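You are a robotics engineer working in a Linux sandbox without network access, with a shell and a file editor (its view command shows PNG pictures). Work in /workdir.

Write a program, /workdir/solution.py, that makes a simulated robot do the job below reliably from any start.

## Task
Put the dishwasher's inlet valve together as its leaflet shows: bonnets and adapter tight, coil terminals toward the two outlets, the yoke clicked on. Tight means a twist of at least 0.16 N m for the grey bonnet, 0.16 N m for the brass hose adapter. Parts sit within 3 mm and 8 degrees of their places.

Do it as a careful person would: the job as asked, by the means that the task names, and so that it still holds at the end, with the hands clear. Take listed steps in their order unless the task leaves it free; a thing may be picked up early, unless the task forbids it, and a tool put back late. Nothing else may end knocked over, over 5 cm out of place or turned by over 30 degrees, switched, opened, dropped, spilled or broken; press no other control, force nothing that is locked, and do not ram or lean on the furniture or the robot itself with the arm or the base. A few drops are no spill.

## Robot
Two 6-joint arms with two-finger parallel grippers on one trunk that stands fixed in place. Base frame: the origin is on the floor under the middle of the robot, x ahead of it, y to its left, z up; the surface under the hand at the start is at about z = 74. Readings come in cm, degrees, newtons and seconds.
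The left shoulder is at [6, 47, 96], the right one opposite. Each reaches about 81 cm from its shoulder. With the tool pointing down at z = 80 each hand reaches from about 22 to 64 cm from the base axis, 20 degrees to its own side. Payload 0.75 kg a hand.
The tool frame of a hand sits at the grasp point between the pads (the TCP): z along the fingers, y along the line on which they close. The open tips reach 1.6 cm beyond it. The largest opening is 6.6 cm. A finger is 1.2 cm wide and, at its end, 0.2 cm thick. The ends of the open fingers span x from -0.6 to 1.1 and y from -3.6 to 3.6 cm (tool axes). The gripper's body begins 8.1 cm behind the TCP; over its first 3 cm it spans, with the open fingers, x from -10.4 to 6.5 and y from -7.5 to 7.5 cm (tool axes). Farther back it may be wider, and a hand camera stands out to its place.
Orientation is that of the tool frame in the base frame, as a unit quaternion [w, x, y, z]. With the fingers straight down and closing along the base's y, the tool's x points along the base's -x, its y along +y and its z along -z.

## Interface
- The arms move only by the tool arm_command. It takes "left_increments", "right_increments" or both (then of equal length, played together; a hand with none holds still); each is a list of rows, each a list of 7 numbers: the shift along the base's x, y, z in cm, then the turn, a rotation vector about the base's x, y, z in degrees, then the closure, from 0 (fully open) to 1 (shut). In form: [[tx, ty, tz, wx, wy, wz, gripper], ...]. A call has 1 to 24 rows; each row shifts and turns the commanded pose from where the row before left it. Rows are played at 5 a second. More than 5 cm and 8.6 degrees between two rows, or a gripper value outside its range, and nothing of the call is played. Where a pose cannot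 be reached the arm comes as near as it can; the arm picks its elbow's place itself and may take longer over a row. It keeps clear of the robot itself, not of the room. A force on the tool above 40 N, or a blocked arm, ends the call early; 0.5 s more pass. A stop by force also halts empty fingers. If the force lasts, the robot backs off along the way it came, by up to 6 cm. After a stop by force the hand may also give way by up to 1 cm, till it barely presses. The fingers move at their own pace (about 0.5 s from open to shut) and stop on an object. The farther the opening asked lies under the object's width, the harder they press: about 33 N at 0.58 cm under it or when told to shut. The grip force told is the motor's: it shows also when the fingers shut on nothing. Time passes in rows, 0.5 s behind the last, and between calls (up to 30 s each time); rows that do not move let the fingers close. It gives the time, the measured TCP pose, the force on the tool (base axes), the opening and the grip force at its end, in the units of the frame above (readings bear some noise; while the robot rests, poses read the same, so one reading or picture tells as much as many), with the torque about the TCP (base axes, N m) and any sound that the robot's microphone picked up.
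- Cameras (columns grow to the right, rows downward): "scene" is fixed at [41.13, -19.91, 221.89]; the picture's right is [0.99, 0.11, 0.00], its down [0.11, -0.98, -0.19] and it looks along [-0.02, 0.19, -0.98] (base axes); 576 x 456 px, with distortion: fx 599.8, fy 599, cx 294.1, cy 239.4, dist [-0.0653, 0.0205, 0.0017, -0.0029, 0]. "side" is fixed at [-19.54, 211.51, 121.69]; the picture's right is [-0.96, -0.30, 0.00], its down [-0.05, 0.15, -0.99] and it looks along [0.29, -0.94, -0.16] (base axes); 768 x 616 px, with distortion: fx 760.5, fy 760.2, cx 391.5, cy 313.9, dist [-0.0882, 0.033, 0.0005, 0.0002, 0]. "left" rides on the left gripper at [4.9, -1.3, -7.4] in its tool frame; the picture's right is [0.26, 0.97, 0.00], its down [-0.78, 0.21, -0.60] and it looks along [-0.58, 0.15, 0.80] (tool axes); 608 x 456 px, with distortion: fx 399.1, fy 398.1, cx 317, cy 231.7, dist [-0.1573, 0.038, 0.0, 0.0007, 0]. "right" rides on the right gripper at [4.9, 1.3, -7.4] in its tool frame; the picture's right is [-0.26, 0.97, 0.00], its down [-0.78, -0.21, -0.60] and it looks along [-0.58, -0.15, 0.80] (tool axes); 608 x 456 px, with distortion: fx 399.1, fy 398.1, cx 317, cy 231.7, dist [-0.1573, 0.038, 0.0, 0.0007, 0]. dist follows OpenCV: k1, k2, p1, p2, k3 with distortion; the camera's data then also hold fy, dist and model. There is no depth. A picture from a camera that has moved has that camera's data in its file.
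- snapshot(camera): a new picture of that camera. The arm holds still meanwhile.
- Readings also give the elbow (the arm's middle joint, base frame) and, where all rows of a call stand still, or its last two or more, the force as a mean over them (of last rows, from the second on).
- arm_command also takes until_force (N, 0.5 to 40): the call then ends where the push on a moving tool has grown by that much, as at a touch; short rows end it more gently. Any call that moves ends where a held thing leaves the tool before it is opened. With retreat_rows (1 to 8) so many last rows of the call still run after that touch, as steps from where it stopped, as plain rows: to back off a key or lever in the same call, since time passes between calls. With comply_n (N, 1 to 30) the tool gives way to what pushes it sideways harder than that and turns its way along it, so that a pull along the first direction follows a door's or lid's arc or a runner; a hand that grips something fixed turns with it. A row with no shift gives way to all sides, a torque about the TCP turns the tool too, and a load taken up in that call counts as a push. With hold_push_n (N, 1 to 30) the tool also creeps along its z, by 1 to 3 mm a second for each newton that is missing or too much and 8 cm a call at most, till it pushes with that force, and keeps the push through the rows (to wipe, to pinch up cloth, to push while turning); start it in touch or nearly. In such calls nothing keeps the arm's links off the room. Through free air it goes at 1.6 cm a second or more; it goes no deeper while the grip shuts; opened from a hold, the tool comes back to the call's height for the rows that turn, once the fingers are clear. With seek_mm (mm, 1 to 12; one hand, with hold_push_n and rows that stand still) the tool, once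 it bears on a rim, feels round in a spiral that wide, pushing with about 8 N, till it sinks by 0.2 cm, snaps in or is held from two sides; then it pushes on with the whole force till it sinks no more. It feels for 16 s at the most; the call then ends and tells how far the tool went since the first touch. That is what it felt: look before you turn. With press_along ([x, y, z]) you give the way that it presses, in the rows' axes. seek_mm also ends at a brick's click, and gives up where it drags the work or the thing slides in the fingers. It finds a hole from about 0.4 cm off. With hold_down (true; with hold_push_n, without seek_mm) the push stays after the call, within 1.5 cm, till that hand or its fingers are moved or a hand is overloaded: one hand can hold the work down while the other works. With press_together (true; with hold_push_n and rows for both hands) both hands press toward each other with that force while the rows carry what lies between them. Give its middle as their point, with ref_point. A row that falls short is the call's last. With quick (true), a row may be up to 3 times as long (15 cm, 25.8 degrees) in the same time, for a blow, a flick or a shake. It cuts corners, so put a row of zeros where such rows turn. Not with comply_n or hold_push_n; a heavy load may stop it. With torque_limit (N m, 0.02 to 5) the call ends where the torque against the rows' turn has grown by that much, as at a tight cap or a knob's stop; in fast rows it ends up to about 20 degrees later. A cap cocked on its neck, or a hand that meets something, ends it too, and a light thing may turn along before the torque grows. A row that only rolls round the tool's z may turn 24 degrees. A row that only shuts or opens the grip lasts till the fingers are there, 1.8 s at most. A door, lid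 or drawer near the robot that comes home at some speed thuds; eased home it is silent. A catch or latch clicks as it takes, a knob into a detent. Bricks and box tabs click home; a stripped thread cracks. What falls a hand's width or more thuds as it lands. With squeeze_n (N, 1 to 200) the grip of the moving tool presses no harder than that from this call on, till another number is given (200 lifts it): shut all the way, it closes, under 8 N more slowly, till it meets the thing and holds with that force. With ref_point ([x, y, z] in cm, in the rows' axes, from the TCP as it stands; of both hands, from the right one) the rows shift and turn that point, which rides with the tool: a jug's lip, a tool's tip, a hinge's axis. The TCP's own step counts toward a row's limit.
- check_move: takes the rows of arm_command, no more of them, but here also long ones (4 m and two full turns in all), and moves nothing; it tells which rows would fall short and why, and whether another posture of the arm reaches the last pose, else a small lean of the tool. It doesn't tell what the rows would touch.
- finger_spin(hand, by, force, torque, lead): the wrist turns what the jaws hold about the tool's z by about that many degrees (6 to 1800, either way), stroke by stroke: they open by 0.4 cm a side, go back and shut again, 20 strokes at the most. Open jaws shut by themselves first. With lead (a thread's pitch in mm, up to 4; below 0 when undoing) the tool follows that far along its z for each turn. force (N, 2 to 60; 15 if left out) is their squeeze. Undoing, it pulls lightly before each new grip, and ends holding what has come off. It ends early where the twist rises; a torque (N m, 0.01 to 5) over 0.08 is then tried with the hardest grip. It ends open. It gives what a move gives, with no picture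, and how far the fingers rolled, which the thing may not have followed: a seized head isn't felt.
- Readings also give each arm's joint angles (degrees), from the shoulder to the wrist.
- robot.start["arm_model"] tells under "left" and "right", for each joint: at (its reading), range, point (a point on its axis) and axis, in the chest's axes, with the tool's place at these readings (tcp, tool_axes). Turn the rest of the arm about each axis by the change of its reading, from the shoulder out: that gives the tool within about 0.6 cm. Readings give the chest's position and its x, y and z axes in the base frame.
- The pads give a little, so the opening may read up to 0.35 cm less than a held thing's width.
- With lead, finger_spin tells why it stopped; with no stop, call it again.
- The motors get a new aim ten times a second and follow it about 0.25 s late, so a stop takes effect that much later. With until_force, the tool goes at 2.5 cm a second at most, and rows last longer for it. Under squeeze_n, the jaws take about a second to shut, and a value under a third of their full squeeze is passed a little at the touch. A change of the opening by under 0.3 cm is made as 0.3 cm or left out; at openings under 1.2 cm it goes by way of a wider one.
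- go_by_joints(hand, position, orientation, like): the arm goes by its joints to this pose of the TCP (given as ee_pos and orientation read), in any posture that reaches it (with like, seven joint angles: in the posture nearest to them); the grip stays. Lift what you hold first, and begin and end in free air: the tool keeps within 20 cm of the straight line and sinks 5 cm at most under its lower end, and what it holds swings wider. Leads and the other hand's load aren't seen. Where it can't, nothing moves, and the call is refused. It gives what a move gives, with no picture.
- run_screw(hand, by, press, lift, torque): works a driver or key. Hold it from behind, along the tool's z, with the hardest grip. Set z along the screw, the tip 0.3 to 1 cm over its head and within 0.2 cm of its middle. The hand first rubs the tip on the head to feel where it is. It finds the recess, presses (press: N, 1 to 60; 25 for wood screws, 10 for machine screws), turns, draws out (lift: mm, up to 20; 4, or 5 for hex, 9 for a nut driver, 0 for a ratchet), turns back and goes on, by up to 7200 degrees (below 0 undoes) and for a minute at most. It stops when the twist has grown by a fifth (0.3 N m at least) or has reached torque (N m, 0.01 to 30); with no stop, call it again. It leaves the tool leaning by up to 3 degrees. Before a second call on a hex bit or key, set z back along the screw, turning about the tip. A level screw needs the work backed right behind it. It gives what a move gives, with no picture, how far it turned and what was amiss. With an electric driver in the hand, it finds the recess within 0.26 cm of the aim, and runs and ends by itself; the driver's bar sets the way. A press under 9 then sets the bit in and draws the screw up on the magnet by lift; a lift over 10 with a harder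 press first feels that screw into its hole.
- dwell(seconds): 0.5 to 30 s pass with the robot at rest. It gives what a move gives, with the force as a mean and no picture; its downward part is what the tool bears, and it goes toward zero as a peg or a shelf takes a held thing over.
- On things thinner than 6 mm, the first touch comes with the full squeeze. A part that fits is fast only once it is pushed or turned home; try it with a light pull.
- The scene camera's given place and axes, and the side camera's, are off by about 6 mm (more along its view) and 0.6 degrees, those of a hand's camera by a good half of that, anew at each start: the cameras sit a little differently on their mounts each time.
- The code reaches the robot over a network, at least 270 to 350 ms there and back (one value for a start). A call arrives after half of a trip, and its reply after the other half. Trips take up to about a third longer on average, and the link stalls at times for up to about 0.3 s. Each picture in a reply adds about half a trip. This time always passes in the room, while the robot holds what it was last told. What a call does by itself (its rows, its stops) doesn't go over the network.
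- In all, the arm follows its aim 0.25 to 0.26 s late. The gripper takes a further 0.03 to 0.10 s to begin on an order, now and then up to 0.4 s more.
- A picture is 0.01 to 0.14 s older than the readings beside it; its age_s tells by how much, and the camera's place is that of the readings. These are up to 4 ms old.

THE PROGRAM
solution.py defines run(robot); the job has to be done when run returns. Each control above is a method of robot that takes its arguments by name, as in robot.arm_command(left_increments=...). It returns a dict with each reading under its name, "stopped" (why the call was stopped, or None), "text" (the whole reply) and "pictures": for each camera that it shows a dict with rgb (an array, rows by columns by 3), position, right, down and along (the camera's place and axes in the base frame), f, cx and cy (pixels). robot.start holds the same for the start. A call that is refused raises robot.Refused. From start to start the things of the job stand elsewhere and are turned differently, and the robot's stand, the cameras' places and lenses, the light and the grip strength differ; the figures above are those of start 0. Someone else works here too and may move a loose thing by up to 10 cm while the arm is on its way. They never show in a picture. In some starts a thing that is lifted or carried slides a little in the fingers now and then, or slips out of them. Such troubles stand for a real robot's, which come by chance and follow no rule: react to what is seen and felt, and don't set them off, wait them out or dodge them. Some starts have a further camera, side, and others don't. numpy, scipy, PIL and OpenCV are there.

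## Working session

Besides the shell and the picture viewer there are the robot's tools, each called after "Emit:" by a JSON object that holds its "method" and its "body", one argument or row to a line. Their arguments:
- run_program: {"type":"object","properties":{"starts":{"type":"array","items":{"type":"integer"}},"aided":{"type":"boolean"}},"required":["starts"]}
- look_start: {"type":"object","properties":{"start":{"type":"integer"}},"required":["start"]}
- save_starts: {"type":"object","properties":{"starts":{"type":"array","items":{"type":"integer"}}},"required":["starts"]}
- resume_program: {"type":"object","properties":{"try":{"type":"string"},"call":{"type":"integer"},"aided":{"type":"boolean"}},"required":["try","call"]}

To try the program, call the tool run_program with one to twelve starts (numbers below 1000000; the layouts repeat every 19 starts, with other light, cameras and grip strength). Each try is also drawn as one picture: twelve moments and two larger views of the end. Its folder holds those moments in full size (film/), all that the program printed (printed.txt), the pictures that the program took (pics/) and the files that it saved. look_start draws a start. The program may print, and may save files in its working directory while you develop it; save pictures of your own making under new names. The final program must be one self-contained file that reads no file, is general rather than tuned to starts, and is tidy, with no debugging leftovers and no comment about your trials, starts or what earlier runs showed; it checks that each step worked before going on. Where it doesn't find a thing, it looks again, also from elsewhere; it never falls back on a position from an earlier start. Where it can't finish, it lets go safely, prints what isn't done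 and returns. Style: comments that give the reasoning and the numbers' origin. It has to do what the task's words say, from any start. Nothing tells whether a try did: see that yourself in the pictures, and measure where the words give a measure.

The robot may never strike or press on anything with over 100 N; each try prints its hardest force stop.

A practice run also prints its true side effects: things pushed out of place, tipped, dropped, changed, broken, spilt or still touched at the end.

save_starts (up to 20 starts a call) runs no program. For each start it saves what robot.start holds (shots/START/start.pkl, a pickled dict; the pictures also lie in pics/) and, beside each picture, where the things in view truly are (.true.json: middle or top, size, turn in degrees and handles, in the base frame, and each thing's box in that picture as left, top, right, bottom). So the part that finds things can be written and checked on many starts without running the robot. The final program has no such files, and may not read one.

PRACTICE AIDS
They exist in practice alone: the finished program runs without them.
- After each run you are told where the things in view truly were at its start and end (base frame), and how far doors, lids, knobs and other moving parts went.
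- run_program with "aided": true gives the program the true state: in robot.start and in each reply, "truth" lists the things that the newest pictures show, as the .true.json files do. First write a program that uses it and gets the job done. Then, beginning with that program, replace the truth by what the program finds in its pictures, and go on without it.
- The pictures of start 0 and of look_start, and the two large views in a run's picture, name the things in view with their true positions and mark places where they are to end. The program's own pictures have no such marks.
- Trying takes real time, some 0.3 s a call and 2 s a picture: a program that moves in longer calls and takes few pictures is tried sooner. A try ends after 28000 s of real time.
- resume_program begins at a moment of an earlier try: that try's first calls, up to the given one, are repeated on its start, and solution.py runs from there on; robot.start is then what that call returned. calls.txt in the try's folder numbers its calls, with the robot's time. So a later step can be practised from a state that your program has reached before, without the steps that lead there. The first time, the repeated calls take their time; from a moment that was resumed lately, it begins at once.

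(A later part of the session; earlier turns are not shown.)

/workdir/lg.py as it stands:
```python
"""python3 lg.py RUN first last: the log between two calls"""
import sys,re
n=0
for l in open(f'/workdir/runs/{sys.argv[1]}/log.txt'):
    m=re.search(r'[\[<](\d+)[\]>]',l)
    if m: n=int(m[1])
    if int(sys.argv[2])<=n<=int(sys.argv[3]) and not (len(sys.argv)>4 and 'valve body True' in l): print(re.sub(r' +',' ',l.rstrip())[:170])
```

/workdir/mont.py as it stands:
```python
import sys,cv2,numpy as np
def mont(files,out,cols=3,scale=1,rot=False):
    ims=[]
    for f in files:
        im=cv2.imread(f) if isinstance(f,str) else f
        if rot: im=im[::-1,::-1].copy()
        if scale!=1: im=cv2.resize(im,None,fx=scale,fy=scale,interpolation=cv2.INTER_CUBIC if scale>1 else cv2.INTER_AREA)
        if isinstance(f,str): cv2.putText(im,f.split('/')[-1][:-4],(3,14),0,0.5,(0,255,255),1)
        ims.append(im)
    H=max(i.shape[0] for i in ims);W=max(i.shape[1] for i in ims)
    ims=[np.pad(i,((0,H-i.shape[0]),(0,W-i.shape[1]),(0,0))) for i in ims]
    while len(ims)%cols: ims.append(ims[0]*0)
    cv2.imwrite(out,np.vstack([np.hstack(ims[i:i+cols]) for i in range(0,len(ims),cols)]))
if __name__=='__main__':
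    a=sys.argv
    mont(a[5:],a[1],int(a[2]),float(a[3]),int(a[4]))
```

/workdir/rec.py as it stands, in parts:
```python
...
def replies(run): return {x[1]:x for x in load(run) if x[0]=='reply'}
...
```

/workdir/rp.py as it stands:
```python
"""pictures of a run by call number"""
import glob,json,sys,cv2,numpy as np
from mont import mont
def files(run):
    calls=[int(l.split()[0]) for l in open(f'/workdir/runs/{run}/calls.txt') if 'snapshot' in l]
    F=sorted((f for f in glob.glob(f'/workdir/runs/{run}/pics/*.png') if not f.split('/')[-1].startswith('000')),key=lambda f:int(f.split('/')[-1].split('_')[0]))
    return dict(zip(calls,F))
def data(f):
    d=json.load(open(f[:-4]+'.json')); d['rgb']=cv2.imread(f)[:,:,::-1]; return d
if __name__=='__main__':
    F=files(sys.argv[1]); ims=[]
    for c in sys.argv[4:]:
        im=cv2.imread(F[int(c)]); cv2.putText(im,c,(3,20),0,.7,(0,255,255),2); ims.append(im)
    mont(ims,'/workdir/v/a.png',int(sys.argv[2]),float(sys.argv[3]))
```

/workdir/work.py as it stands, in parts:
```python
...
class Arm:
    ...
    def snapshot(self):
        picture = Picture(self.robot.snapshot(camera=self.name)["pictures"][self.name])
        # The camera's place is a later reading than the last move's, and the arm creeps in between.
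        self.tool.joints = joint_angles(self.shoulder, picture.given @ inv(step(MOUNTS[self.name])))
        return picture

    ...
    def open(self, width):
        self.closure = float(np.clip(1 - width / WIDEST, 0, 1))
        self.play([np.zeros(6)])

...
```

```bash
cd /workdir && cat > solution.py <<'E'
import numpy as np, pickle
def run(robot):
    def show(tag, r):
        s = robot.snapshot(camera="left")
        T = s.get("truth") or []
        print(tag, r["t"], r["left_ee_pos"], r["left_force"], r["left_gripper_width"], r["left_grip_force"],[l for l in r['text'].split('\n') if l and not l.startswith(('left_','right_','chest','t:','stop'))])
        for x in T:
            if "body" in x["name"] or "diaph" in x["name"] and x["centre"][0]>37:
                print("   ", x["name"], x["centre"], x["yaw"], x["tilt"])
    c = 1 - 3.04 / 6.6
    show("open", robot.arm_command(left_increments=[[0, 0, 0, 0, 0, 0, c]]))
    c = 1 - 1.9 / 6.6
    show("relax", robot.arm_command(left_increments=[[0, 0, 0, 0, 0, 0, c]]))
    for k in range(4):
        r = robot.arm_command(left_increments=[[0, 0, 0.35, 0, 0, 0, c]] * 2 + [[0, 0, 0, 0, 0, 0, c]])
        show(k, r)
E
cat src/i_plan.py
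```

```text
# ----------------------------------------------------------------------------
# Choosing grasps and places to set things down. Costs count about as degrees
# of the hand's tilt do; what can't be done costs infinitely much.
# ----------------------------------------------------------------------------
GAP = 1.2  # the open fingers are this much wider than the part
PLUMB_REACH = (31.0, 55.0)  # from a shoulder, with the fingers straight down and the elbow well bent
FOOTPRINT = np.array([(-6.2, -4.8), (6.2, 7.4)])  # of the body with its outlets
VIEW = np.array([-0.58, 0, 0.8])  # of the hand cameras, in the tool's axes
COMPASS = np.array([turn(angle * Z) for angle in range(0, 360, 15)])
HAND_CORNERS = np.array([(x, y, high[2]) for low, high in HAND_BOXES for x in (low[0], high[0])
                         for y in (low[1], high[1])])


class Grasps:
    """All the ways to take one kind of part, as tool poses in the part's frame (but for its like turns)."""

    def __init__(self, kind):
        rows = []
        for number, (point, axis, width) in enumerate([*kind.grips, *kind.pinches]):
            closing, pinch = np.eye(4) if axis is None else pose(rotation=swing(Y, axis)), number >= len(kind.grips)
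            flips = (0, 180) if pinch or len(kind.spins) == 1 else (0,)
            hand = np.r_[hand_points(width + 0.3), hand_points(width + GAP)]
            for depth, pitch, flip in itertools.product((0.6, 0.35, 0.1), range(-180, 180, 15), flips):
                # What is to be screwed is held on the roll axis; the rest in the middle of the fingertips.
                across = 0.05 if kind.screws and pitch == 0 else 0.33
                tool = pose(point) @ closing @ turn(pitch * Y) @ DOWN @ turn(flip * Z) @ shift(-across, 0, depth - TIP)
                if kind.shape.distance(apply(tool, hand)).min() > 0.03:
                    fits = number == 0 and abs(pitch) <= kind.slant
                    rows.append((tool, width, fits, pinch, 40 * (0.6 - depth) + 4 * number + 100 * pinch))
        self.tools, self.widths, self.fits, self.pinches, self.costs = map(np.array, zip(*rows))


grasps_of = functools.lru_cache(maxsize=None)(Grasps)


def tip_height(tools, widths):
    """The z of the opened fingers' lowest corner."""
    up = tools[..., 2, :]
    return (up[..., 3] + TIP * up[..., 2] + np.minimum(-0.12 * up[..., 0], 0.86 * up[..., 0])
            - np.abs(up[..., 1]) * ((widths + GAP) / 2 + 0.23))


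def hand_path(tool, width):
    """Points all over a hand as it comes straight down to a pose."""
    points = apply(tool, hand_points(round(float(width), 1)))
    return np.concatenate([points + height * Z for height in (0, 0.8, 1.8, 3)])


def pose_cost(arm, tools, widths, rise=6.0):
    """How awkward each of a stack of tool poses is; infinite where the arm or the table rules it out."""
    joints = arm.tool.joints_for(tools)
    room = np.minimum(joint_room(joints), joint_room(arm.tool.joints_for(shift(z=rise) @ tools)))
    up, tips = tools[..., 2, :], tip_height(tools, widths)
    body = up[..., 3] + (up[..., :3] @ HAND_CORNERS.T).min(-1)
    tilt = np.degrees(np.arccos(np.clip(-up[..., 2], -1, 1)))
    # The pads turn a part that they don't meet squarely, so the closing axis should be level.
    # A camera that looks nearly level can't tell how far off things are.
    cost = (tilt + 150 * np.abs(up[..., 1]) + 100 * (0.6 + up[..., :3] @ VIEW).clip(min=0)
            + 150 / (room.clip(min=0) + 2) + 0.04 * np.abs(joints[..., 5]) + 0.1 * np.abs(joints[..., 3]))
    return np.where((room > 1.5) & (tips > TABLE + 0.1) & (body > TABLE + 0.6) & (tilt < 60), cost, np.inf)


def beside_body(places, points):
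    """How far each point is from the body's footprint, for each of a stack of its poses."""
    local = (points[:, :2] - places[..., None, :2, 3]) @ places[..., :2, :2]
    return np.linalg.norm(local - local.clip(*FOOTPRINT), axis=-1)


def revisits(part, places):
    """How often a part has already lain much as in each of a stack of poses, to no avail."""
    axes = [2] if part.kind.round else [0, 2]
    return sum((np.linalg.norm(places[..., :2, 3] - haunt[:2, 3], axis=-1) < 4)
               & (np.sum(places[..., :3, axes] * haunt[:3, axes], -2).min(-1) > 0.75) for haunt in part.haunts)


def first(option):
    return option[0]


class Planner:
    def __init__(self, bench):
        self.bench, self.body = bench, bench.body
        self.reserved = np.zeros((0, 4, 4))  # poses of the body's footprint that are to be kept free
        self.overlooked = []  # things that are taken to be out of the way
        self.setbacks = 0     # since the last step that was done
        self.random = np.random.default_rng(0)
        # The table is convex, so it is there wherever things stood around.
        self.table = ConvexHull(np.vstack([apply(thing.pose, thing.kind.points)[:, :2] for thing in bench.present]))

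    def on_table(self, points):
        """How far within the known table each point lies."""
        return -(points[..., :2] @ self.table.equations[:, :2].T + self.table.equations[:, 2]).max(-1)

    def screw_room(self, arm, places):
        """For a pose of the body, or a stack, how far its three threads are within where a hand can screw."""
        axes = (places @ np.transpose([(*at, 0, 1) for at in (INLET, *SEATS)])).swapaxes(-1, -2)[..., :3]
        reach = np.linalg.norm((axes - arm.shoulder)[..., :2], axis=-1)
        # The camera mount swings 11.5 cm wide of the axis, 15.5 cm over the table.
        aloft = self.bench.frontier(axes.reshape(-1, 3) + (11.5, 0, 15.5)).reshape(reach.shape) - 1
        return np.min([reach - PLUMB_REACH[0], PLUMB_REACH[1] - reach, aloft], axis=(0, -1))

    @property
    def worker(self):
        """The arm that does the screwing."""
        return max(self.bench.arms.values(), key=lambda arm: self.screw_room(arm, self.body.pose))

    @property
    def body_is_handy(self):
        return self.screw_room(self.worker, self.body.pose) > 0

    def shuffled(self, costs):
        """What has failed again and again is better tried another way."""
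        return costs + self.random.uniform(0, 15 * max(self.setbacks - 1, 0), costs.shape)

    def hand_fits(self, tool, width, part, margin):
        """Whether the open hand can come straight down to a pose without touching anything but the part."""
        return self.bench.gap(hand_path(tool, width), [part, *self.overlooked]) > margin

    def pick_options(self, arm, part, cornered=False):
        """The least cost of each grasp, and a function that gives one's cheapest clear turn: (cost, tool in part).

        A `cornered` part may also be pinched, and the fingers may brush past what is beside it.
        """
        grasps = grasps_of(part.kind)
        tools = part.kind.spins[:, None] @ grasps.tools
        costs = self.shuffled(pose_cost(arm, part.pose @ tools, grasps.widths) + grasps.costs)
        costs[:, grasps.pinches & (not cornered)] = np.inf

        @functools.lru_cache(maxsize=None)
        def best(index):
            width = grasps.widths[index] + GAP
            for margin, extra in ((0.8, 0), (0.2, 25), (-0.05, 200))[:2 + cornered]:
                for spin, in cheapest(costs[:, index]):
                    tool = part.pose @ tools[spin, index]
                    raised = apply(inv(part.pose) @ shift(z=1.5) @ tool, hand_points(round(float(width), 1)))
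                    if part.shape.distance(raised).min() > 0.2 and self.hand_fits(tool, width, part, margin):
                        return costs[spin, index] + extra, tools[spin, index]
            return np.inf, None

        return costs.min(0), best

    def fit_option(self, arm, seat, part, grasp, width):
        """The best way to bring a part, held by a grasp, into its seat: (cost, its turn in the body)."""
        if seat.kind.screws and (angle_between(grasp[:3, 2], -Z) > 5 or norm(grasp[:2, 3]) > 0.45):
            return np.inf, None
        tools = self.body.pose @ shift(*seat.at, seat.free) @ part.kind.spins @ grasp
        costs = pose_cost(arm, tools, width, seat.gates[0] - seat.free + STROKE)
        if seat.kind.screws:
            # Screwing starts at the far end of the hand's roll.
            costs += np.where(arm is self.worker, 0.5 * np.abs(arm.tool.joints_for(tools)[:, 5] + 150), np.inf)
        for margin, extra in ((0.6, 0), (0.1, 10)):
            for spin, in cheapest(costs):
                # The fingertips may come to rest on a rim a little early.
                if self.hand_fits(shift(z=0.3) @ tools[spin], width + GAP, part, margin):
                    return costs[spin] + extra, part.kind.spins[spin]
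        return np.inf, None

    def elbow_room(self, spots, part):
        """How far each spot on the table is from all else."""
        points = np.c_[spots, np.full(len(spots), TABLE + 0.25)]
        others = [(thing.shape, thing.pose) for thing in self.bench.present if thing is not part]
        return np.min([self.bench.frontier(points) - 3, *beside_body(self.reserved, points) - 2,
                       *(shape.distance(apply(inv(place), points + height * Z))
                         for shape, place in others for height in (0, 1))], 0)

    def spots(self, part):
        """Free spots on the table, and the cost of working from each."""
        spots = PLAN[::8, ::8, :2].reshape(-1, 2)
        spots = spots[self.on_table(spots) > 1]
        room = self.elbow_room(spots, part) - part.kind.radius
        reach = np.linalg.norm(spots - self.worker.shoulder[:2], axis=1)
        beyond = (reach - PLUMB_REACH[1] + 1).clip(min=0)
        costs = (40 * (beyond > 0) + 15 * beyond + 5 * (PLUMB_REACH[0] + 3 - reach).clip(min=0)
                 + 12 * (5 - room).clip(min=0) + 0.7 * np.linalg.norm(spots - part.middle[:2], axis=1))
        return spots[room > 0.7], costs[room > 0.7]

    def righting_cost(self, part, rests, moves, exactly=False):
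        """How awkward it is to take a fallen part, in each of a stack of poses, with a hand that can turn it up.

        `exactly` also minds the things around, for a single pose.
        """
        side = rests[..., :3, :3] @ part.kind.next_up(moves)
        headings = np.round(np.degrees(np.arctan2(side[..., 1], side[..., 0])) / 15).astype(int) % 24
        slanted = COMPASS[headings] @ turn(45 * Y) @ DOWN @ shift(z=-TIP)
        slanted[..., :3, 3] += (rests @ (*part.kind.middle, 1))[..., :3] + 0.5 * Z
        tools = [slanted, slanted @ turn(180 * Z)]
        return np.min([pose_cost(arm, tool, 2.0) + (np.inf if exactly and not self.hand_fits(tool, 5, part, 0.6) else 0)
                       for arm in self.bench.arms.values() for tool in tools], 0).clip(max=250)

    def place_option(self, arm, part, grasp, width, spots, spot_costs, as_held=False):
        """The most useful way to set down a part held by a grasp: (cost, pose to let go in, pose it comes to rest in).

        `as_held` leaves its tilt as it is, so that it may topple.
        """
        kind, stances = part.kind, []
        rests = [(kind.standing(pose(rotation=part.pose[:3, :3])), 0)] if as_held else kind.rests
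        for (rest, moves), spin in itertools.product(rests, kind.spins[::max(len(kind.spins) // 2, 1)]):
            rest = rest @ spin
            for lean in {0} if moves else {0, kind.lean, -kind.lean}:
                stance = kind.standing(turn(lean * (rest @ grasp)[:3, 1]) @ pose(rotation=rest[:3, :3]))
                # Where the fingertips would touch the table first, the part falls the last few millimetres.
                fall = max(0.1 - tip_height(stance @ grasp, width), 0)
                if as_held or (stance @ grasp)[2, 2] < -0.5 and abs((stance @ grasp)[2, 1]) < 0.2 and fall < 0.6:
                    stances.append((shift(z=fall) @ stance, rest, abs(lean) + 100 * fall, moves))
        reach = np.linalg.norm(spots - arm.shoulder[:2], axis=1)
        near = np.flatnonzero(reach < 72)
        near = near[np.argsort(spot_costs[near] + 2 * reach[near].clip(min=55))][:60]
        if not stances or not len(near):
            return np.inf, None, None
        frames = np.array([shift(*spot, TABLE) for spot in spots[near]])[:, None] @ COMPASS
        costs = np.array([pose_cost(arm, shift(z=0.2) @ frames @ stance @ grasp, width, 4.0) + cost
                          + spot_costs[near, None] + 100 * revisits(part, frames @ rest)
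                          + (300 * moves + self.righting_cost(part, frames @ rest, moves) if moves else 0)
                          for stance, rest, cost, moves in stances])
        choice = (np.inf, None, None)
        for index, spot, yaw in cheapest(costs, 300):
            cost, moves = costs[index, spot, yaw], stances[index][3]
            stance, rest = (frames[spot, yaw] @ each for each in stances[index][:2])
            if cost < choice[0] and self.hand_fits(stance @ grasp, width + GAP, part, 0.8):
                if moves:
                    cost += self.righting_cost(part, rest, moves, True) - self.righting_cost(part, rest, moves)
                choice = min(choice, (cost, stance, rest), key=first)
        return choice

    def direct(self, parts, seat):
        """The best grasp from which one of the parts goes straight into the seat: (cost, arm, part, grasp, width)."""
        choice, grasps = (np.inf,), grasps_of(seat.kind)
        for arm, part in itertools.product(self.bench.arms.values(), parts):
            bounds, best = self.pick_options(arm, part)
            for index, in cheapest(np.where(grasps.fits, bounds, np.inf)):
                if bounds[index] < choice[0]:
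                    cost = self.fit_option(arm, seat, part, grasps.tools[index], grasps.widths[index])[0]
                    if cost + bounds[index] < choice[0] and cost + best(index)[0] < choice[0]:
                        choice = (cost + best(index)[0], arm, part, best(index)[1], grasps.widths[index])
        return choice

    def relay(self, parts, cornered=False):
        """The best grasp for moving one of the parts to a handier place or onto its foot; returns as `direct`."""
        choice = (np.inf,)
        for part in parts:
            grasps, spots = grasps_of(part.kind), self.spots(part)
            for arm in self.bench.arms.values():
                bounds, best = self.pick_options(arm, part, cornered)
                for index, in cheapest(bounds):
                    if bounds[index] < choice[0] and best(index)[0] < choice[0]:
                        cost = self.place_option(arm, part, grasps.tools[index], grasps.widths[index], *spots)[0]
                        if cost + best(index)[0] < choice[0]:
                            choice = (cost + best(index)[0], arm, part, best(index)[1], grasps.widths[index])
        return choice

    def unblock(self, part):
        """The best grasp for moving something away from a part that no hand can get at; returns as `direct`."""
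        loose = [thing for thing in self.bench.present
                 if thing.parent is None and thing.kind.grips and thing not in (part, self.body)]
        self.overlooked = loose
        choice = self.relay([part])
        self.overlooked, self.reserved = [], pose(part.middle)[None]
        if choice[0] < np.inf:
            points = hand_path(part.pose @ choice[3], choice[4] + GAP)
            loose.sort(key=lambda thing: thing.shape.distance(apply(inv(thing.pose), points)).min())
            for thing in loose[:3]:
                if (choice := self.relay([thing]))[0] < np.inf:
                    break
        return choice

    def next_grasp(self, parts, seat):
        """The grasp that best gets one of the parts on its way to a seat; returns as `direct`."""
        if (choice := self.direct([part for part in parts if part.kind is seat.kind], seat))[0] < np.inf:
            return choice
        for part in parts:
            part.haunts.append(part.pose)
        if (choice := self.relay(parts, self.setbacks > 3))[0] < np.inf:
            return choice
        if (choice := self.unblock(parts[0]))[0] < np.inf:
            return choice
        return self.relay(parts, True)

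    def body_move(self, handle):
        """The cheapest way to slide the body to where it can be worked on, gripping it by `handle`.

        Returns the arm, the grasp on the handle, its width, the body's poses on the way, and the parts in the way.
        """
        start, pivot = self.body.pose, pose(apply(self.body.pose, (*INLET, 0)))
        moves = np.array([(x, y, 0, 0, 0, yaw) for x in np.arange(-21, 22, 1.5) for y in np.arange(-21, 22, 1.5)
                          for yaw in range(-90, 91, 15)])
        ends = pivot @ np.array([step(move) for move in moves]) @ inv(pivot) @ start
        room = np.max([self.screw_room(arm, ends) for arm in self.bench.arms.values()], 0)
        corners = np.array([(x, y, 0, 1) for x in FOOTPRINT[:, 0] for y in FOOTPRINT[:, 1]])
        corners = (ends @ corners.T).swapaxes(1, 2)[..., :3]
        overhang = -self.on_table(corners).min(1)
        fit = (room > 1) & (overhang < 2) & (self.bench.frontier(corners.reshape(-1, 3)).reshape(-1, 4).min(1) > 2)
        moves, room, overhang = moves[fit], room[fit], overhang[fit]
        paths = np.reshape([step(share * move) for move in moves for share in np.linspace(0.15, 1, 6)], (-1, 6, 4, 4))
        paths = pivot @ paths @ inv(pivot) @ start
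        costs = (np.linalg.norm(moves[:, :2], axis=1) + 0.1 * np.abs(moves[:, 5])
                 + 8 * (3.5 - room).clip(min=0) + 4 * overhang.clip(min=0))
        blocked = {}
        for thing in self.bench.present:
            if thing.parent is None and thing is not self.body:
                gaps = beside_body(paths, apply(thing.pose, thing.kind.points[::5])).min(2)
                blocked[thing] = (gaps.min(1) < 0.5) | (gaps[:, -1] < 1.5)
                # Only the job's own parts may be moved out of the way.
                costs += np.where(blocked[thing], 30 if thing.kind.grips else np.inf, 3 * (3 - gaps[:, -1]).clip(min=0))
        grasps, holds = grasps_of(handle.kind), []
        for arm in self.bench.arms.values():
            bounds, best = self.pick_options(arm, handle)
            holds += [(*best(index), arm, grasps.widths[index]) for index, in cheapest(bounds, 25)]
        holds = sorted((hold for hold in holds if hold[1] is not None), key=first)
        for index, in cheapest(self.shuffled(costs)):
            for _, grasp, arm, width in holds:
                tools = paths[index] @ inv(start) @ handle.pose @ grasp
                if np.isfinite(pose_cost(arm, tools, width)).all() and all(
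                        self.bench.frontier(apply(tool, HAND_POINTS)).min() > 1 for tool in tools):
                    return arm, grasp, width, paths[index], [thing for thing in blocked if blocked[thing][index]]
        raise NoWay("there is no place to work on the valve body")
```

Emit:
{"method": "resume_program", "body": {
  "try": "045_start46",
  "call": 389,
  "aided": true
}}

```text
start 46: the program ran to its end; ended at 1184 s after 12 calls; force stops 0; side effects: diaphragm0 is still touched; picture: runs/047_start46/film.png
truly, at the start (base frame, cm): inlet valve body middle [51.2, 8.7, 76.5], turned 4.0 degrees; red diaphragm middle [60.6, 31.8, 74.8], turned 97.0 degrees; steel plunger middle [33.9, 27.2, 76.0], turned -24.0 degrees; blue coil middle [35.7, -16.5, 75.5], turned -55.0 degrees; red diaphragm middle [48.8, 19.7, 74.8], turned -27.0 degrees; steel plunger middle [28.1, 14.6, 76.0], turned 43.0 degrees; orange coil middle [53.4, -10.5, 75.5], turned 126.0 degrees; green flow restrictor middle [38.6, 17.1, 74.6], turned -140.0 degrees; yellow strainer middle [38.7, -10.7, 75.0], turned 111.0 degrees; grey bonnet middle [58.6, 24.9, 75.7], turned 97.0 degrees; grey bonnet middle [50.8, 27.1, 75.7], turned -161.0 degrees; black yoke middle [54.6, -18.8, 75.0], turned -30.0 degrees; brass hose adapter middle [38.6, -5.5, 75.9], turned 14.0 degrees; brown starter box inner wall middle [41.1, -26.8, 74.1], turned to 0.0 degrees (shut 90.0, open 0.0); brown starter box wall top middle [41.1, -29.3, 74.1], turned to -0.0 degrees (shut 90.0, open 0.0); brown starter box front wall middle [41.1, -31.9, 74.1], turned to -0.0 degrees (shut 90.0, open 0.0)
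truly, at the end (base frame, cm): inlet valve body middle [36.0, 8.1, 76.5], turned 2.0 degrees; red diaphragm middle [38.9, 7.0, 78.6], turned 57.0 degrees; steel plunger middle [33.9, 27.2, 76.0], turned -24.0 degrees; blue coil middle [35.7, -16.5, 75.5], turned -55.0 degrees; red diaphragm middle [33.1, 6.6, 77.6], turned -52.0 degrees; steel plunger middle [28.1, 14.6, 76.0], turned 43.0 degrees; orange coil middle [53.4, -10.5, 75.5], turned 126.0 degrees; grey bonnet middle [58.6, 24.9, 75.7], turned 97.0 degrees; grey bonnet middle [50.8, 27.1, 75.7], turned -161.0 degrees; black yoke middle [54.6, -18.8, 75.0], turned -30.0 degrees; brass hose adapter middle [35.8, 12.1, 79.9], turned 170.0 degrees; plunger block middle [44.4, 27.1, 74.8], turned -93.0 degrees; brown starter box right back ear middle [29.7, -50.7, 74.1], turned to 0.0 degrees (shut 90.0, open 0.0); brown starter box right lid wing middle [30.7, -59.9, 74.1], turned to 0.0 degrees (shut 90.0, open 0.0); brown starter box back wall middle [41.1, -50.8, 74.1], turned to -0.0 degrees (shut 90.0, open 0.0); brown starter box right side middle [29.7, -41.3, 74.1], turned to 0.0 degrees (shut 90.0, open 0.0)
truly, parts that move: brown starter box inner wall turns from 90 (shut) to 0 (open) degrees: 0 at the start, 0 to 0 on the way, 0 at the end; brown starter box wall top turns from 90 (shut) to 0 (open) degrees: -0 at the start, -0 to -0 on the way, -0 at the end; brown starter box front wall turns from 90 (shut) to 0 (open) degrees: -0 at the start, -0 to -0 on the way, -0 at the end; brown starter box right back ear turns from 90 (shut) to 0 (open) degrees: 0 at the start, 0 to 0 on the way, 0 at the end; brown starter box right lid wing turns from 90 (shut) to 0 (open) degrees: 0 at the start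, 0 to 0 on the way, 0 at the end; brown starter box back wall turns from 90 (shut) to 0 (open) degrees: -0 at the start, -0 to -0 on the way, -0 at the end; brown starter box right side turns from 90 (shut) to 0 (open) degrees: 0 at the start, 0 to 0 on the way, 0 at the end
open 1173.0 [39.4, 5.8, 79.22] [1.4, -1.8, 3.8] 1.98 0.0 ["left joints allow a turn about the tool's z of: [160.0, -180.0]"]
    inlet valve body [36.4, 7.5, 76.5] 2.0 0
    red diaphragm [39.4, 6.2, 77.6] 57.0 0
relax 1174.7 [39.39, 5.83, 79.21] [-1.4, 0.7, 3.1] 1.85 5.4 ["left joints allow a turn about the tool's z of: [160.0, -180.0]"]
    inlet valve body [36.4, 7.5, 76.5] 2.0 0
    red diaphragm [39.4, 6.3, 77.6] 57.0 0
0 1176.8 [39.27, 6.02, 79.18] [1.0, -1.4, -0.5] 1.85 5.9 ["left joints allow a turn about the tool's z of: [160.0, -180.0]"]
    inlet valve body [36.3, 7.7, 76.5] 2.0 0
    red diaphragm [39.3, 6.5, 77.6] 57.0 0
1 1178.9 [39.02, 6.29, 79.19] [-0.3, -1.5, -3.6] 1.85 5.6 ["left joints allow a turn about the tool's z of: [160.0, -180.0]"]
    inlet valve body [36.1, 8.0, 76.5] 2.0 0
    red diaphragm [39.1, 6.8, 77.6] 57.0 0
2 1180.9 [38.94, 6.39, 79.6] [0.6, -1.4, -5.5] 1.85 5.0 ["left joints allow a turn about the tool's z of: [160.0, -180.0]"]
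    inlet valve body [36.0, 8.1, 76.5] 2.0 0
    red diaphragm [39.0, 6.9, 78.0] 57.0 1
3 1182.9 [38.88, 6.48, 80.19] [-0.4, 0.5, -4.6] 1.85 5.5 ["left joints allow a turn about the tool's z of: [160.0, -180.0]"]
    inlet valve body [36.0, 8.1, 76.5] 2.0 0
    red diaphragm [38.9, 7.0, 78.6] 57.0 1
```

```bash
cd /workdir && cp work.py solution.py && cat rec.py | head -30; python3 lg.py 043_start23 445 470 | cut -c1-200; python3 - <<'E'
from rec import *
import glob
# every opening in the traced runs that fell short
for run in sorted(glob.glob('runs/04[34]_start*')):
    run=run.split('/')[1]
    try: R=replies(run)
    except Exception as e: print(run,e); continue
    out=[]; last={}
    for n in sorted(R):
        _,_,name,k,r=R[n]
        if name!='arm_command': continue
        h='left' if 'left_increments' in k else 'right'; rows=k[h+'_increments']
        c=rows[-1][6]
        if len(rows)==1 and c<1 and r[h+'_gripper_width']<6.6*(1-c)-0.3: out.append((n,round(6.6*(1-c),2),r[h+'_gripper_width']))
    print(run,out)
E
```

```text
"""reads a traced run's rec.pkl"""
from lab import *
import glob
def load(run):
    out=[]
    with open(f'/workdir/runs/{run}/rec.pkl','rb') as f:
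        try:
            while True: out.append(pickle.load(f))
        except EOFError: pass
    return out
def replies(run): return {x[1]:x for x in load(run) if x[0]=='reply'}
def state(run,n):
    s=[x for x in load(run) if x[0]=='state' and x[1]<=n][-1]; return s[1],pickle.loads(s[2])
import rp
def shot_of(bench,f):
    d=rp.data(f); name='left' if 'left' in f.split('/')[-1] else 'right'; arm=bench.arms[name]; s=Shot.__new__(Shot); s.arm=arm; s.picture=Picture(d)
    s.joints=joint_angles(arm.shoulder,s.picture.given@inv(step(MOUNTS[name]))); s.width=6.6; return s
def survey_of(run):
    """the first job state and the survey's pictures up to the calibration"""
    L=load(run); job=pickle.loads(next(x for x in L if x[0]=='state')[2])
    n=int(next(l for l in open(f'/workdir/runs/{run}/log.txt') if 'calibrated' in l).split('[')[1].split(']')[0])
    F=rp.files(run); return job,[shot_of(job.bench,F[c]) for c in F if c<=n]
 [445] aimed [0. 0.4 0.6]
 [446] valve body True s0.74v1.45 d [0. 0. 0.] err[-0.2 -8.9 0.1] tilt 0/0
 [446] diaphragm True s0.80v0.93 d [0. 0. 0.] err[ 0.5 -9.4 -0.8] tilt 0/0
 [451] aimed [ 0.4 -0.4 1. ]
 [452] valve body True s0.75v1.40 d [-0. 0. 0.] err[-0.2 -8.9 0.1] tilt 0/0
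 [452] diaphragm True s0.79v0.93 d [ 0. 0. -0.] err[ 0.1 -8.6 -0.1] tilt 0/0
 [456] aimed [ 0.2 0.2 -1. ]
 [457] valve body True s0.71v1.43 d [-0. 0. 0.] err[-0.2 -8.9 0.1] tilt 0/0
 [457] diaphragm True s0.79v0.93 d [ 0. 0. -0.] err[ 0.3 -8.7 -0.2] tilt 0/1
 [458] bear 0.81 F [-3. 3.4 3.9]
 [459] down 1.1 [ 2.3 -1.8 2.8] F [-1.9 1. 2.6] true [ 3.14 -0. 4.1 ] t6 y-41 body[39.6, 11.8] -82.0
 [459] inserted [3.21 0.21 3.19] true [ 3.14 -0. 4.1 ] t6 y-41 body[39.6, 11.8] -82.0
 [462] valve body True s0.77v1.76 d [ 0.8 -1.1 -0. ] err[ 0.6 -9. 0.1] tilt 0/0
 [462] diaphragm True s0.71v0.91 d [-1.7 1.3 4.3] err[-1.6 -7.2 1.4] tilt 5/19
 [465] valve body True s0.79v2.47 d [ 0.1 0. -0. ] err[ 0.6 -8.9 0.1] tilt 0/0
 [465] diaphragm True s0.64v0.95 d [-0.1 0.1 0.1] err[-1.7 -7.1 1.5] tilt 6/19
 [467] valve body True s0.77v1.95 d [ 0. -0.1 -0. ] err[ 0.6 -9. 0. ] tilt 0/0
 [467] diaphragm True s0.48v1.01 s0.87v1.00 d [ 1.5 -1.5 -2. ] err[-0.1 -8.8 -0.5] tilt 19/19
!! [467] Setback: the diaphragm doesn't sit well.
 [467] to grip diaphragm left at [38.57 7.74 77.92] tilt 19 pitch 0
043_start14 []
043_start19 []
043_start21 []
043_start23 []
043_start24 []
043_start25 []
043_start26 []
043_start27 []
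043_start28 []
043_start29 []
043_start30 []
043_start31 []
044_start32 []
044_start33 []
044_start34 []
044_start35 []
044_start36 []
044_start37 []
044_start38 []
044_start39 []
044_start40 []
044_start41 []
044_start42 []
044_start43 []
```

```bash
cd /workdir && rm -f v/a.png && python3 rp.py 045_start48 6 0.36 271 276 280 282 285 288 293 296 301 305 307 311 313 321 324 327 329 332 335 339 341 345 348 353
```

```text
(no output)
```

View /workdir/v/a.png

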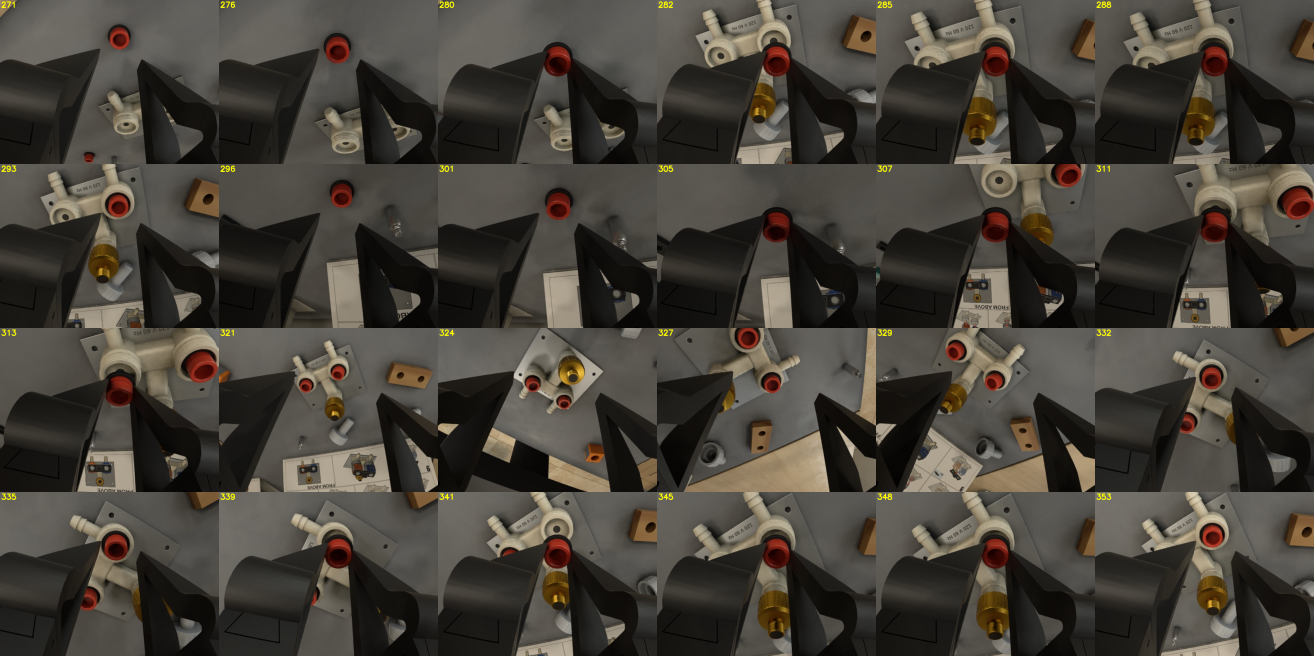

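```bash
cd /workdir && sed -n 311,322p runs/045_start48/calls.txt; rm -f v/a.png && python3 rp.py 045_start48 3 0.7 313 318 321; python3 - <<'E'
import glob
# short-row calls that took ~6 s right after a 2.2 s one, in the untraced runs
for run in sorted(glob.glob('runs/045_start*')):
    L=[l.split() for l in open(run+'/calls.txt') if l[0].isdigit()]
    t=[float(l[1]) for l in L]; d=[b-a for a,b in zip(t,t[1:])]
    print(run,[(L[i+1][0],round(d[i],1)) for i in range(1,len(d)-2) if 5.7<d[i]<6.6 and L[i+1][3]=='arm_command' and L[i][3]=='arm_command' and 2.1<d[i+1]<2.8 and L[i+3][3]=='snapshot' and d[i-1]<4.9])
E
```

```text
311 928.8 s snapshot
312 932.8 s arm_command
313 933.1 s snapshot
314 937.6 s arm_command
315 939.9 s arm_command
316 945.8 s arm_command
317 948.3 s arm_command
318 948.6 s snapshot
319 951.6 s arm_command
320 952.8 s arm_command
321 953.1 s snapshot
322 959.6 s arm_command
runs/045_start44 [('786', 5.9)]
runs/045_start45 [('411', 6.3), ('582', 5.9), ('720', 5.8)]
runs/045_start46 [('390', 6.0)]
runs/045_start47 []
runs/045_start48 [('316', 5.9)]
runs/045_start49 []
runs/045_start50 []
runs/045_start51 []
runs/045_start52 []
runs/045_start53 []
runs/045_start54 []
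runs/045_start55 []
```

View /workdir/v/a.png

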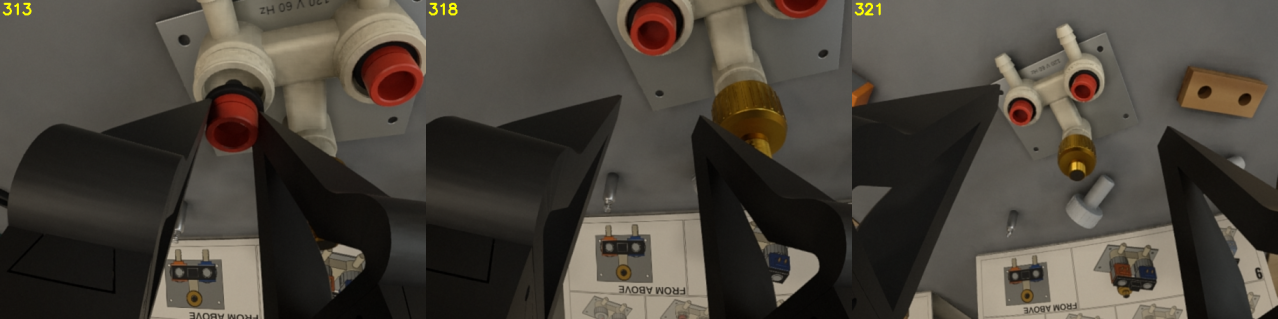

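```bash
cd /workdir && ls runs/044_start32/ && diff <(cat /tmp/src_bak5/e_parts.py /tmp/src_bak5/f_arm.py /tmp/src_bak5/i_plan.py /tmp/src_bak5/j_job.py) <(cat src/e_parts.py src/f_arm.py src/i_plan.py src/j_job.py) | cut -c1-150 | head -230
```

```text
calls.txt
film
film.png
jump_578_plunger.png
jump_580_plunger.png
jump_582_plunger.png
jump_595_plunger.png
jump_648_plunger.png
log.txt
miss_527_plunger.png
miss_531_plunger.png
miss_533_plunger.png
miss_572_plunger.png
miss_575_plunger.png
miss_585_plunger.png
miss_602_plunger.png
miss_620_plunger.png
miss_635_plunger.png
miss_654_plunger.png
pics
printed.txt
rec.pkl
solution.py
87c87
<     s.lathe([(2.13, 0.05, 1), (2.13, 1.95, 1)], bore=1.73)
---
>     s.lathe([(2.115, 0.05, 1), (2.115, 1.95, 1)], bore=1.73)
89,90c89,90
<     s.tube(0.7, 2.13, 1.3, 1.95)
<     s.lathe([(0.955, 2.0, 0.3), (0.955, 5.9, 1)])
---
>     s.tube(0.7, 2.115, 1.3, 1.95)
>     s.lathe([(0.945, 2.0, 0.3), (0.945, 5.9, 1)])
148c148,149
<     is the one for fitting it. rests: how else than upright it can lie, as (rotation vector, moves to right it).
---
>     is the one for fitting it. pinches: the same as a last resort, to get it out of a corner.
>     rests: how else than upright it can lie, as (rotation vector, moves to right it).
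155c156
<     def __init__(self, name, shape, grips=(), rests=(), turns=1, lean=0, squeeze=25, screws=None, slant=45,
---
>     def __init__(self, name, shape, grips=(), pinches=(), rests=(), turns=1, lean=0, squeeze=25, screws=None, slant=45,
157,158c158,159
<         self.name, self.shape, self.grips, self.slant = name, shape, grips, 0 if screws else slant
<         self.colour = COLOURS.get(name, GREY)
---
>         self.name, self.shape, self.grips, self.pinches = name, shape, grips, pinches
>         self.colour, self.slant = COLOURS.get(name, GREY), 0 if screws else slant
178,179c179,180
< def round_kind(name, shape, grips, rests, **traits):
<     return Kind(name, shape, [((0, 0, z), None, width) for z, width in grips],
---
> def round_kind(name, shape, grips, pinches, rests, **traits):
>     return Kind(name, shape, [((0, 0, z), None, width) for z, width in grips], pinches,
182a184,191
> def by_wall(bore, radius, z):
>     return (0, (bore + radius) / 2, z), Y, radius - bore
> 
> 
> def by_ends(height, x=0.0, y=0.0):
>     return (x, y, height / 2), Z, height
> 
> 
185,186c194,198
<     corners = [((0, 0, 2.0), toward(angle), 5.0) for angle in (45, 135)]
<     return Kind(name, coil_shape(), [((0, 0, 2.0), X, 3.62), ((0, 1.2, 1.5), Z, 3.0), *corners],
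---
>     pinches = [*(((0, 0, 2.0), toward(angle), 5.0) for angle in (45, 135)),
>                by_ends(3.0, 1.3), by_ends(3.0, -1.3), by_ends(3.0, y=-1.3), ((0, -2.1, 1.95), X, 2.22),
>                *(((0, y, z), X, 3.62) for y in (-1.2, 1.2) for z in (0.6, 2.4)),
>                *(((x, 0, 1.5), Y, 3.62) for x in (-1.6, 1.6))]
>     return Kind(name, coil_shape(), [((0, 0, 2.0), X, 3.62), by_ends(3.0, y=1.2)], pinches,
191,198c203,215
< RESTRICTOR = round_kind("restrictor", restrictor_shape(), [(1.1, 1.9), (0.65, 1.9)], (90, 180), lean=20, squeeze=12,
<                         slant=30)
< STRAINER = round_kind("strainer", strainer_shape(), [(1.55, 1.92), (1.0, 1.92)], (90, 180), lean=15, squeeze=12)
< ADAPTER = round_kind("adapter", adapter_shape(), [(1.4, 3.44)], (90,), lean=15, screws=(1.5, 3.44, 12))
< DIAPHRAGM = round_kind("diaphragm", diaphragm_shape(), [(1.2, 1.89), (0.15, 2.4)], (100, 180), lean=20, squeeze=12)
< PLUNGER = round_kind("plunger", plunger_shape(), [(2.4, 1.19), (1.6, 1.19)], (90,), squeeze=15, least_support=0.27)
< BONNET = round_kind("bonnet", bonnet_shape(), [(4.3, 1.91), (3.3, 1.91), (1.1, 4.26)], (107,), lean=20,
<                     screws=(2.65, 1.91, 15))
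---
> RESTRICTOR = round_kind("restrictor", restrictor_shape(), [(1.1, 1.9), (0.65, 1.9)], [by_ends(1.3)], (90, 180),
>                         lean=20, squeeze=12, slant=30)
> STRAINER = round_kind("strainer", strainer_shape(), [(1.55, 1.92), (1.0, 1.92)], [by_ends(2.0, 0.5)], (90, 180),
>                       lean=15, squeeze=12)
> ADAPTER = round_kind("adapter", adapter_shape(), [(1.4, 3.44)],
>                      [((0, 0, 3.4), Y, 1.38), by_wall(1.36, 1.72, 0.4), ((0, 0, 0.6), Y, 3.44)], (90,),
>                      lean=15, screws=(1.5, 3.44, 12))
> DIAPHRAGM = round_kind("diaphragm", diaphragm_shape(), [(1.2, 1.89), (0.15, 2.4)], [by_ends(1.6, 0.5)], (100, 180),
>                        lean=20, squeeze=12)
> PLUNGER = round_kind("plunger", plunger_shape(), [(2.4, 1.19), (1.6, 1.19)],
>                      [((0, 0, 0.6), Y, 1.19), ((0, 0, 3.0), Y, 1.19)], (90,), squeeze=15, least_support=0.27)
> BONNET = round_kind("bonnet", bonnet_shape(), [(4.3, 1.91), (3.3, 1.91), (1.1, 4.26)],
>                     [by_wall(1.73, 2.115, 0.4), ((0, 0, 5.4), Y, 1.91)], (107,), lean=20, screws=(2.65, 1.91, 15))
200c217,220
< YOKE = Kind("yoke", yoke_shape(), [((0, 0, 1.5), Y, 1.94), ((0, 0, 1.5), X, 2.18)], [(180 * X, 2), (90 * X, 1)], 2, 15)
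---
> YOKE = Kind("yoke", yoke_shape(),
>             [((0, 0, 1.5), Y, 1.94), ((0, 0, 1.5), X, 2.18), ((0, 0, 0.39), Y, 3.0), by_ends(0.78, 3.0, 0.9)],
>             [((4.0, 0, 0.39), Y, 3.0), by_ends(0.78, 3.0, -0.9)],
>             [(180 * X, 2), (90 * Y, 1), (90 * X, 1), (114 * X, 1)], 2, 15)
218,224c238,245
<         part.parent = body
<         part.reset(body, shift(*self.at, self.free if self.kind.screws else self.home), part.slack())
<         part.lost = part.seen = False
< 
<     def holds_its_part(self):
<         """Whether the part is seen where it belongs, well within the 3 mm and 8 degrees that are allowed."""
<         place = self.part.local
---
>         part.lodge(body, shift(*self.at, self.free if self.kind.screws else self.home))
> 
>     def holds(self, place):
>         """Whether a part at a place in the body is in this seat, well within the 3 mm and 8 degrees allowed.
> 
>         What is still to be screwed or pressed home need only be past the mouth.
>         """
>         top = self.mouth - 0.13 if self.kind.screws or self.kind is YOKE else self.home + 0.3
226c247
<         return (norm(place[:2, 3] - self.at) < 0.25 and place[2, 3] < self.home + 0.3
---
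>         return (norm(place[:2, 3] - self.at) < 0.25 and place[2, 3] < top
236,237c257,258
<             *(Seat(PLUNGER, at, [4.95], 4.4, 3.65, 3.6) for at in SEATS),
<             *(Seat(BONNET, at, [8.15, 5.8], SEAT_RIM, 3.2, 2.6) for at in SEATS),
---
>             *(Seat(PLUNGER, at, [4.95], 4.15, 3.65, 3.6) for at in SEATS),
>             *(Seat(BONNET, at, [8.15, 5.8], 3.5, 3.2, 2.6) for at in SEATS),
260a282,285
> class Touch(Trouble):
>     """A hand, or what it holds, rests on something where there should be free air."""
> 
> 
464c489
<                 raise Trouble(f"the {self.name} hand met something as it took aim")
---
>                 raise Touch(f"the {self.name} hand met something as it took aim")
477c502,503
< # Choosing grasps and places to set things down
---
> # Choosing grasps and places to set things down. Costs count about as degrees
> # of the hand's tilt do; what can't be done costs infinitely much.
493,497c519,523
<         for number, (point, axis, width) in enumerate(kind.grips):
<             closing = np.eye(4) if axis is None else pose(rotation=swing(Y, axis))
<             for depth, pitch, flip in itertools.product((0.6, 0.35, 0.1), range(-180, 180, 15), (0, 180)):
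<                 if flip and len(kind.spins) > 1:
<                     continue
---
>         for number, (point, axis, width) in enumerate([*kind.grips, *kind.pinches]):
>             closing, pinch = np.eye(4) if axis is None else pose(rotation=swing(Y, axis)), number >= len(kind.grips)
>             flips = (0, 180) if pinch or len(kind.spins) == 1 else (0,)
>             hand = np.r_[hand_points(width + 0.3), hand_points(width + GAP)]
>             for depth, pitch, flip in itertools.product((0.6, 0.35, 0.1), range(-180, 180, 15), flips):
501c527
<                 if kind.shape.distance(apply(tool, hand_points(width + 0.3))).min() > 0.03:
---
>                 if kind.shape.distance(apply(tool, hand)).min() > 0.03:
503,504c529,530
<                     rows.append((tool, width, fits, 40 * (0.6 - depth) + 4 * number + 100 * (width > 4.5)))
<         self.tools, self.widths, self.fits, self.costs = map(np.array, zip(*rows))
---
>                     rows.append((tool, width, fits, pinch, 40 * (0.6 - depth) + 4 * number + 100 * pinch))
>         self.tools, self.widths, self.fits, self.pinches, self.costs = map(np.array, zip(*rows))
516a543,548
> def hand_path(tool, width):
>     """Points all over a hand as it comes straight down to a pose."""
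>     points = apply(tool, hand_points(round(float(width), 1)))
>     return np.concatenate([points + height * Z for height in (0, 0.8, 1.8, 3)])
> 
> 
526,527c558,559
<     cost = (tilt + 150 * np.abs(up[..., 1]) + 100 * (0.6 + up[..., :3] @ VIEW).clip(min=0) + 150 / (room.clip(min=0) + 2)
<             + 0.04 * np.abs(joints[..., 5]) + 0.1 * np.abs(joints[..., 3]))
---
>     cost = (tilt + 150 * np.abs(up[..., 1]) + 100 * (0.6 + up[..., :3] @ VIEW).clip(min=0)
>             + 150 / (room.clip(min=0) + 2) + 0.04 * np.abs(joints[..., 5]) + 0.1 * np.abs(joints[..., 3]))
552c584,585
<         self.setbacks = 0  # since the last step that was done
---
>         self.overlooked = []  # things that are taken to be out of the way
>         self.setbacks = 0     # since the last step that was done
555c588
<         self.table = ConvexHull(np.concatenate([apply(thing.pose, thing.kind.points)[:, :2] for thing in bench.present]))
---
>         self.table = ConvexHull(np.vstack([apply(thing.pose, thing.kind.points)[:, :2] for thing in bench.present]))
584,585c617,620
<         points = apply(tool, hand_points(round(float(width), 1)))
<         return self.bench.gap(np.concatenate([points + height * Z for height in (0, 0.8, 1.8, 3)]), [part]) > margin
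---
>         return self.bench.gap(hand_path(tool, width), [part, *self.overlooked]) > margin
> 
>     def pick_options(self, arm, part, cornered=False):
>         """The least cost of each grasp, and a function that gives one's cheapest clear turn: (cost, tool in part).
587,588c622,623
<     def pick_options(self, arm, part):
<         """A function that gives, for the index of a grasp, its cheapest turn that is clear: (cost, tool in the part)."""
---
>         A `cornered` part may also be pinched, and the fingers may brush past what is beside it.
>         """
591a627
>         costs[:, grasps.pinches & (not cornered)] = np.inf
596c632
<             for margin, extra in ((0.8, 0), (0.2, 25)):
---
>             for margin, extra in ((0.8, 0), (0.2, 25), (-0.05, 200))[:2 + cornered]:
654,655c690,694
<     def place_option(self, arm, part, grasp, width, spots, spot_costs):
<         """The most useful way to set down a part held by a grasp: (cost, pose to let go in, pose it comes to rest in)."""
---
>     def place_option(self, arm, part, grasp, width, spots, spot_costs, as_held=False):
>         """The most useful way to set down a part held by a grasp: (cost, pose to let go in, pose it comes to rest in).
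> 
>         `as_held` leaves its tilt as it is, so that it may topple.
>         """
657c696,697
<         for (rest, moves), spin in itertools.product(kind.rests, kind.spins[::max(len(kind.spins) // 2, 1)]):
---
>         rests = [(kind.standing(pose(rotation=part.pose[:3, :3])), 0)] if as_held else kind.rests
>         for (rest, moves), spin in itertools.product(rests, kind.spins[::max(len(kind.spins) // 2, 1)]):
663c703
<                 if (stance @ grasp)[2, 2] < -0.5 and abs((stance @ grasp)[2, 1]) < 0.2 and fall < 0.6:
---
>                 if as_held or (stance @ grasp)[2, 2] < -0.5 and abs((stance @ grasp)[2, 1]) < 0.2 and fall < 0.6:
671,672c711,712
<         costs = np.array([pose_cost(arm, shift(z=0.2) @ frames @ stance @ grasp, width, 4.0) + cost + spot_costs[near, None]
<                           + 100 * revisits(part, frames @ rest)
---
>         costs = np.array([pose_cost(arm, shift(z=0.2) @ frames @ stance @ grasp, width, 4.0) + cost
>                           + spot_costs[near, None] + 100 * revisits(part, frames @ rest)
693,694c733,734
<                     if cost + bounds[index] < choice[0]:
<                         choice = min(choice, (cost + best(index)[0], arm, part, best(index)[1], grasps.widths[index]), key=first)
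---
>                     if cost + bounds[index] < choice[0] and cost + best(index)[0] < choice[0]:
>                         choice = (cost + best(index)[0], arm, part, best(index)[1], grasps.widths[index])
697c737
<     def relay(self, parts):
---
>     def relay(self, parts, cornered=False):
703c743
<                 bounds, best = self.pick_options(arm, part)
---
>                 bounds, best = self.pick_options(arm, part, cornered)
707c747,748
<                         choice = min(choice, (cost + best(index)[0], arm, part, best(index)[1], grasps.widths[index]), key=first)
---
>                         if cost + best(index)[0] < choice[0]:
>                             choice = (cost + best(index)[0], arm, part, best(index)[1], grasps.widths[index])
712d752
<         self.reserved = pose(part.middle)[None]
715,718c755,764
```

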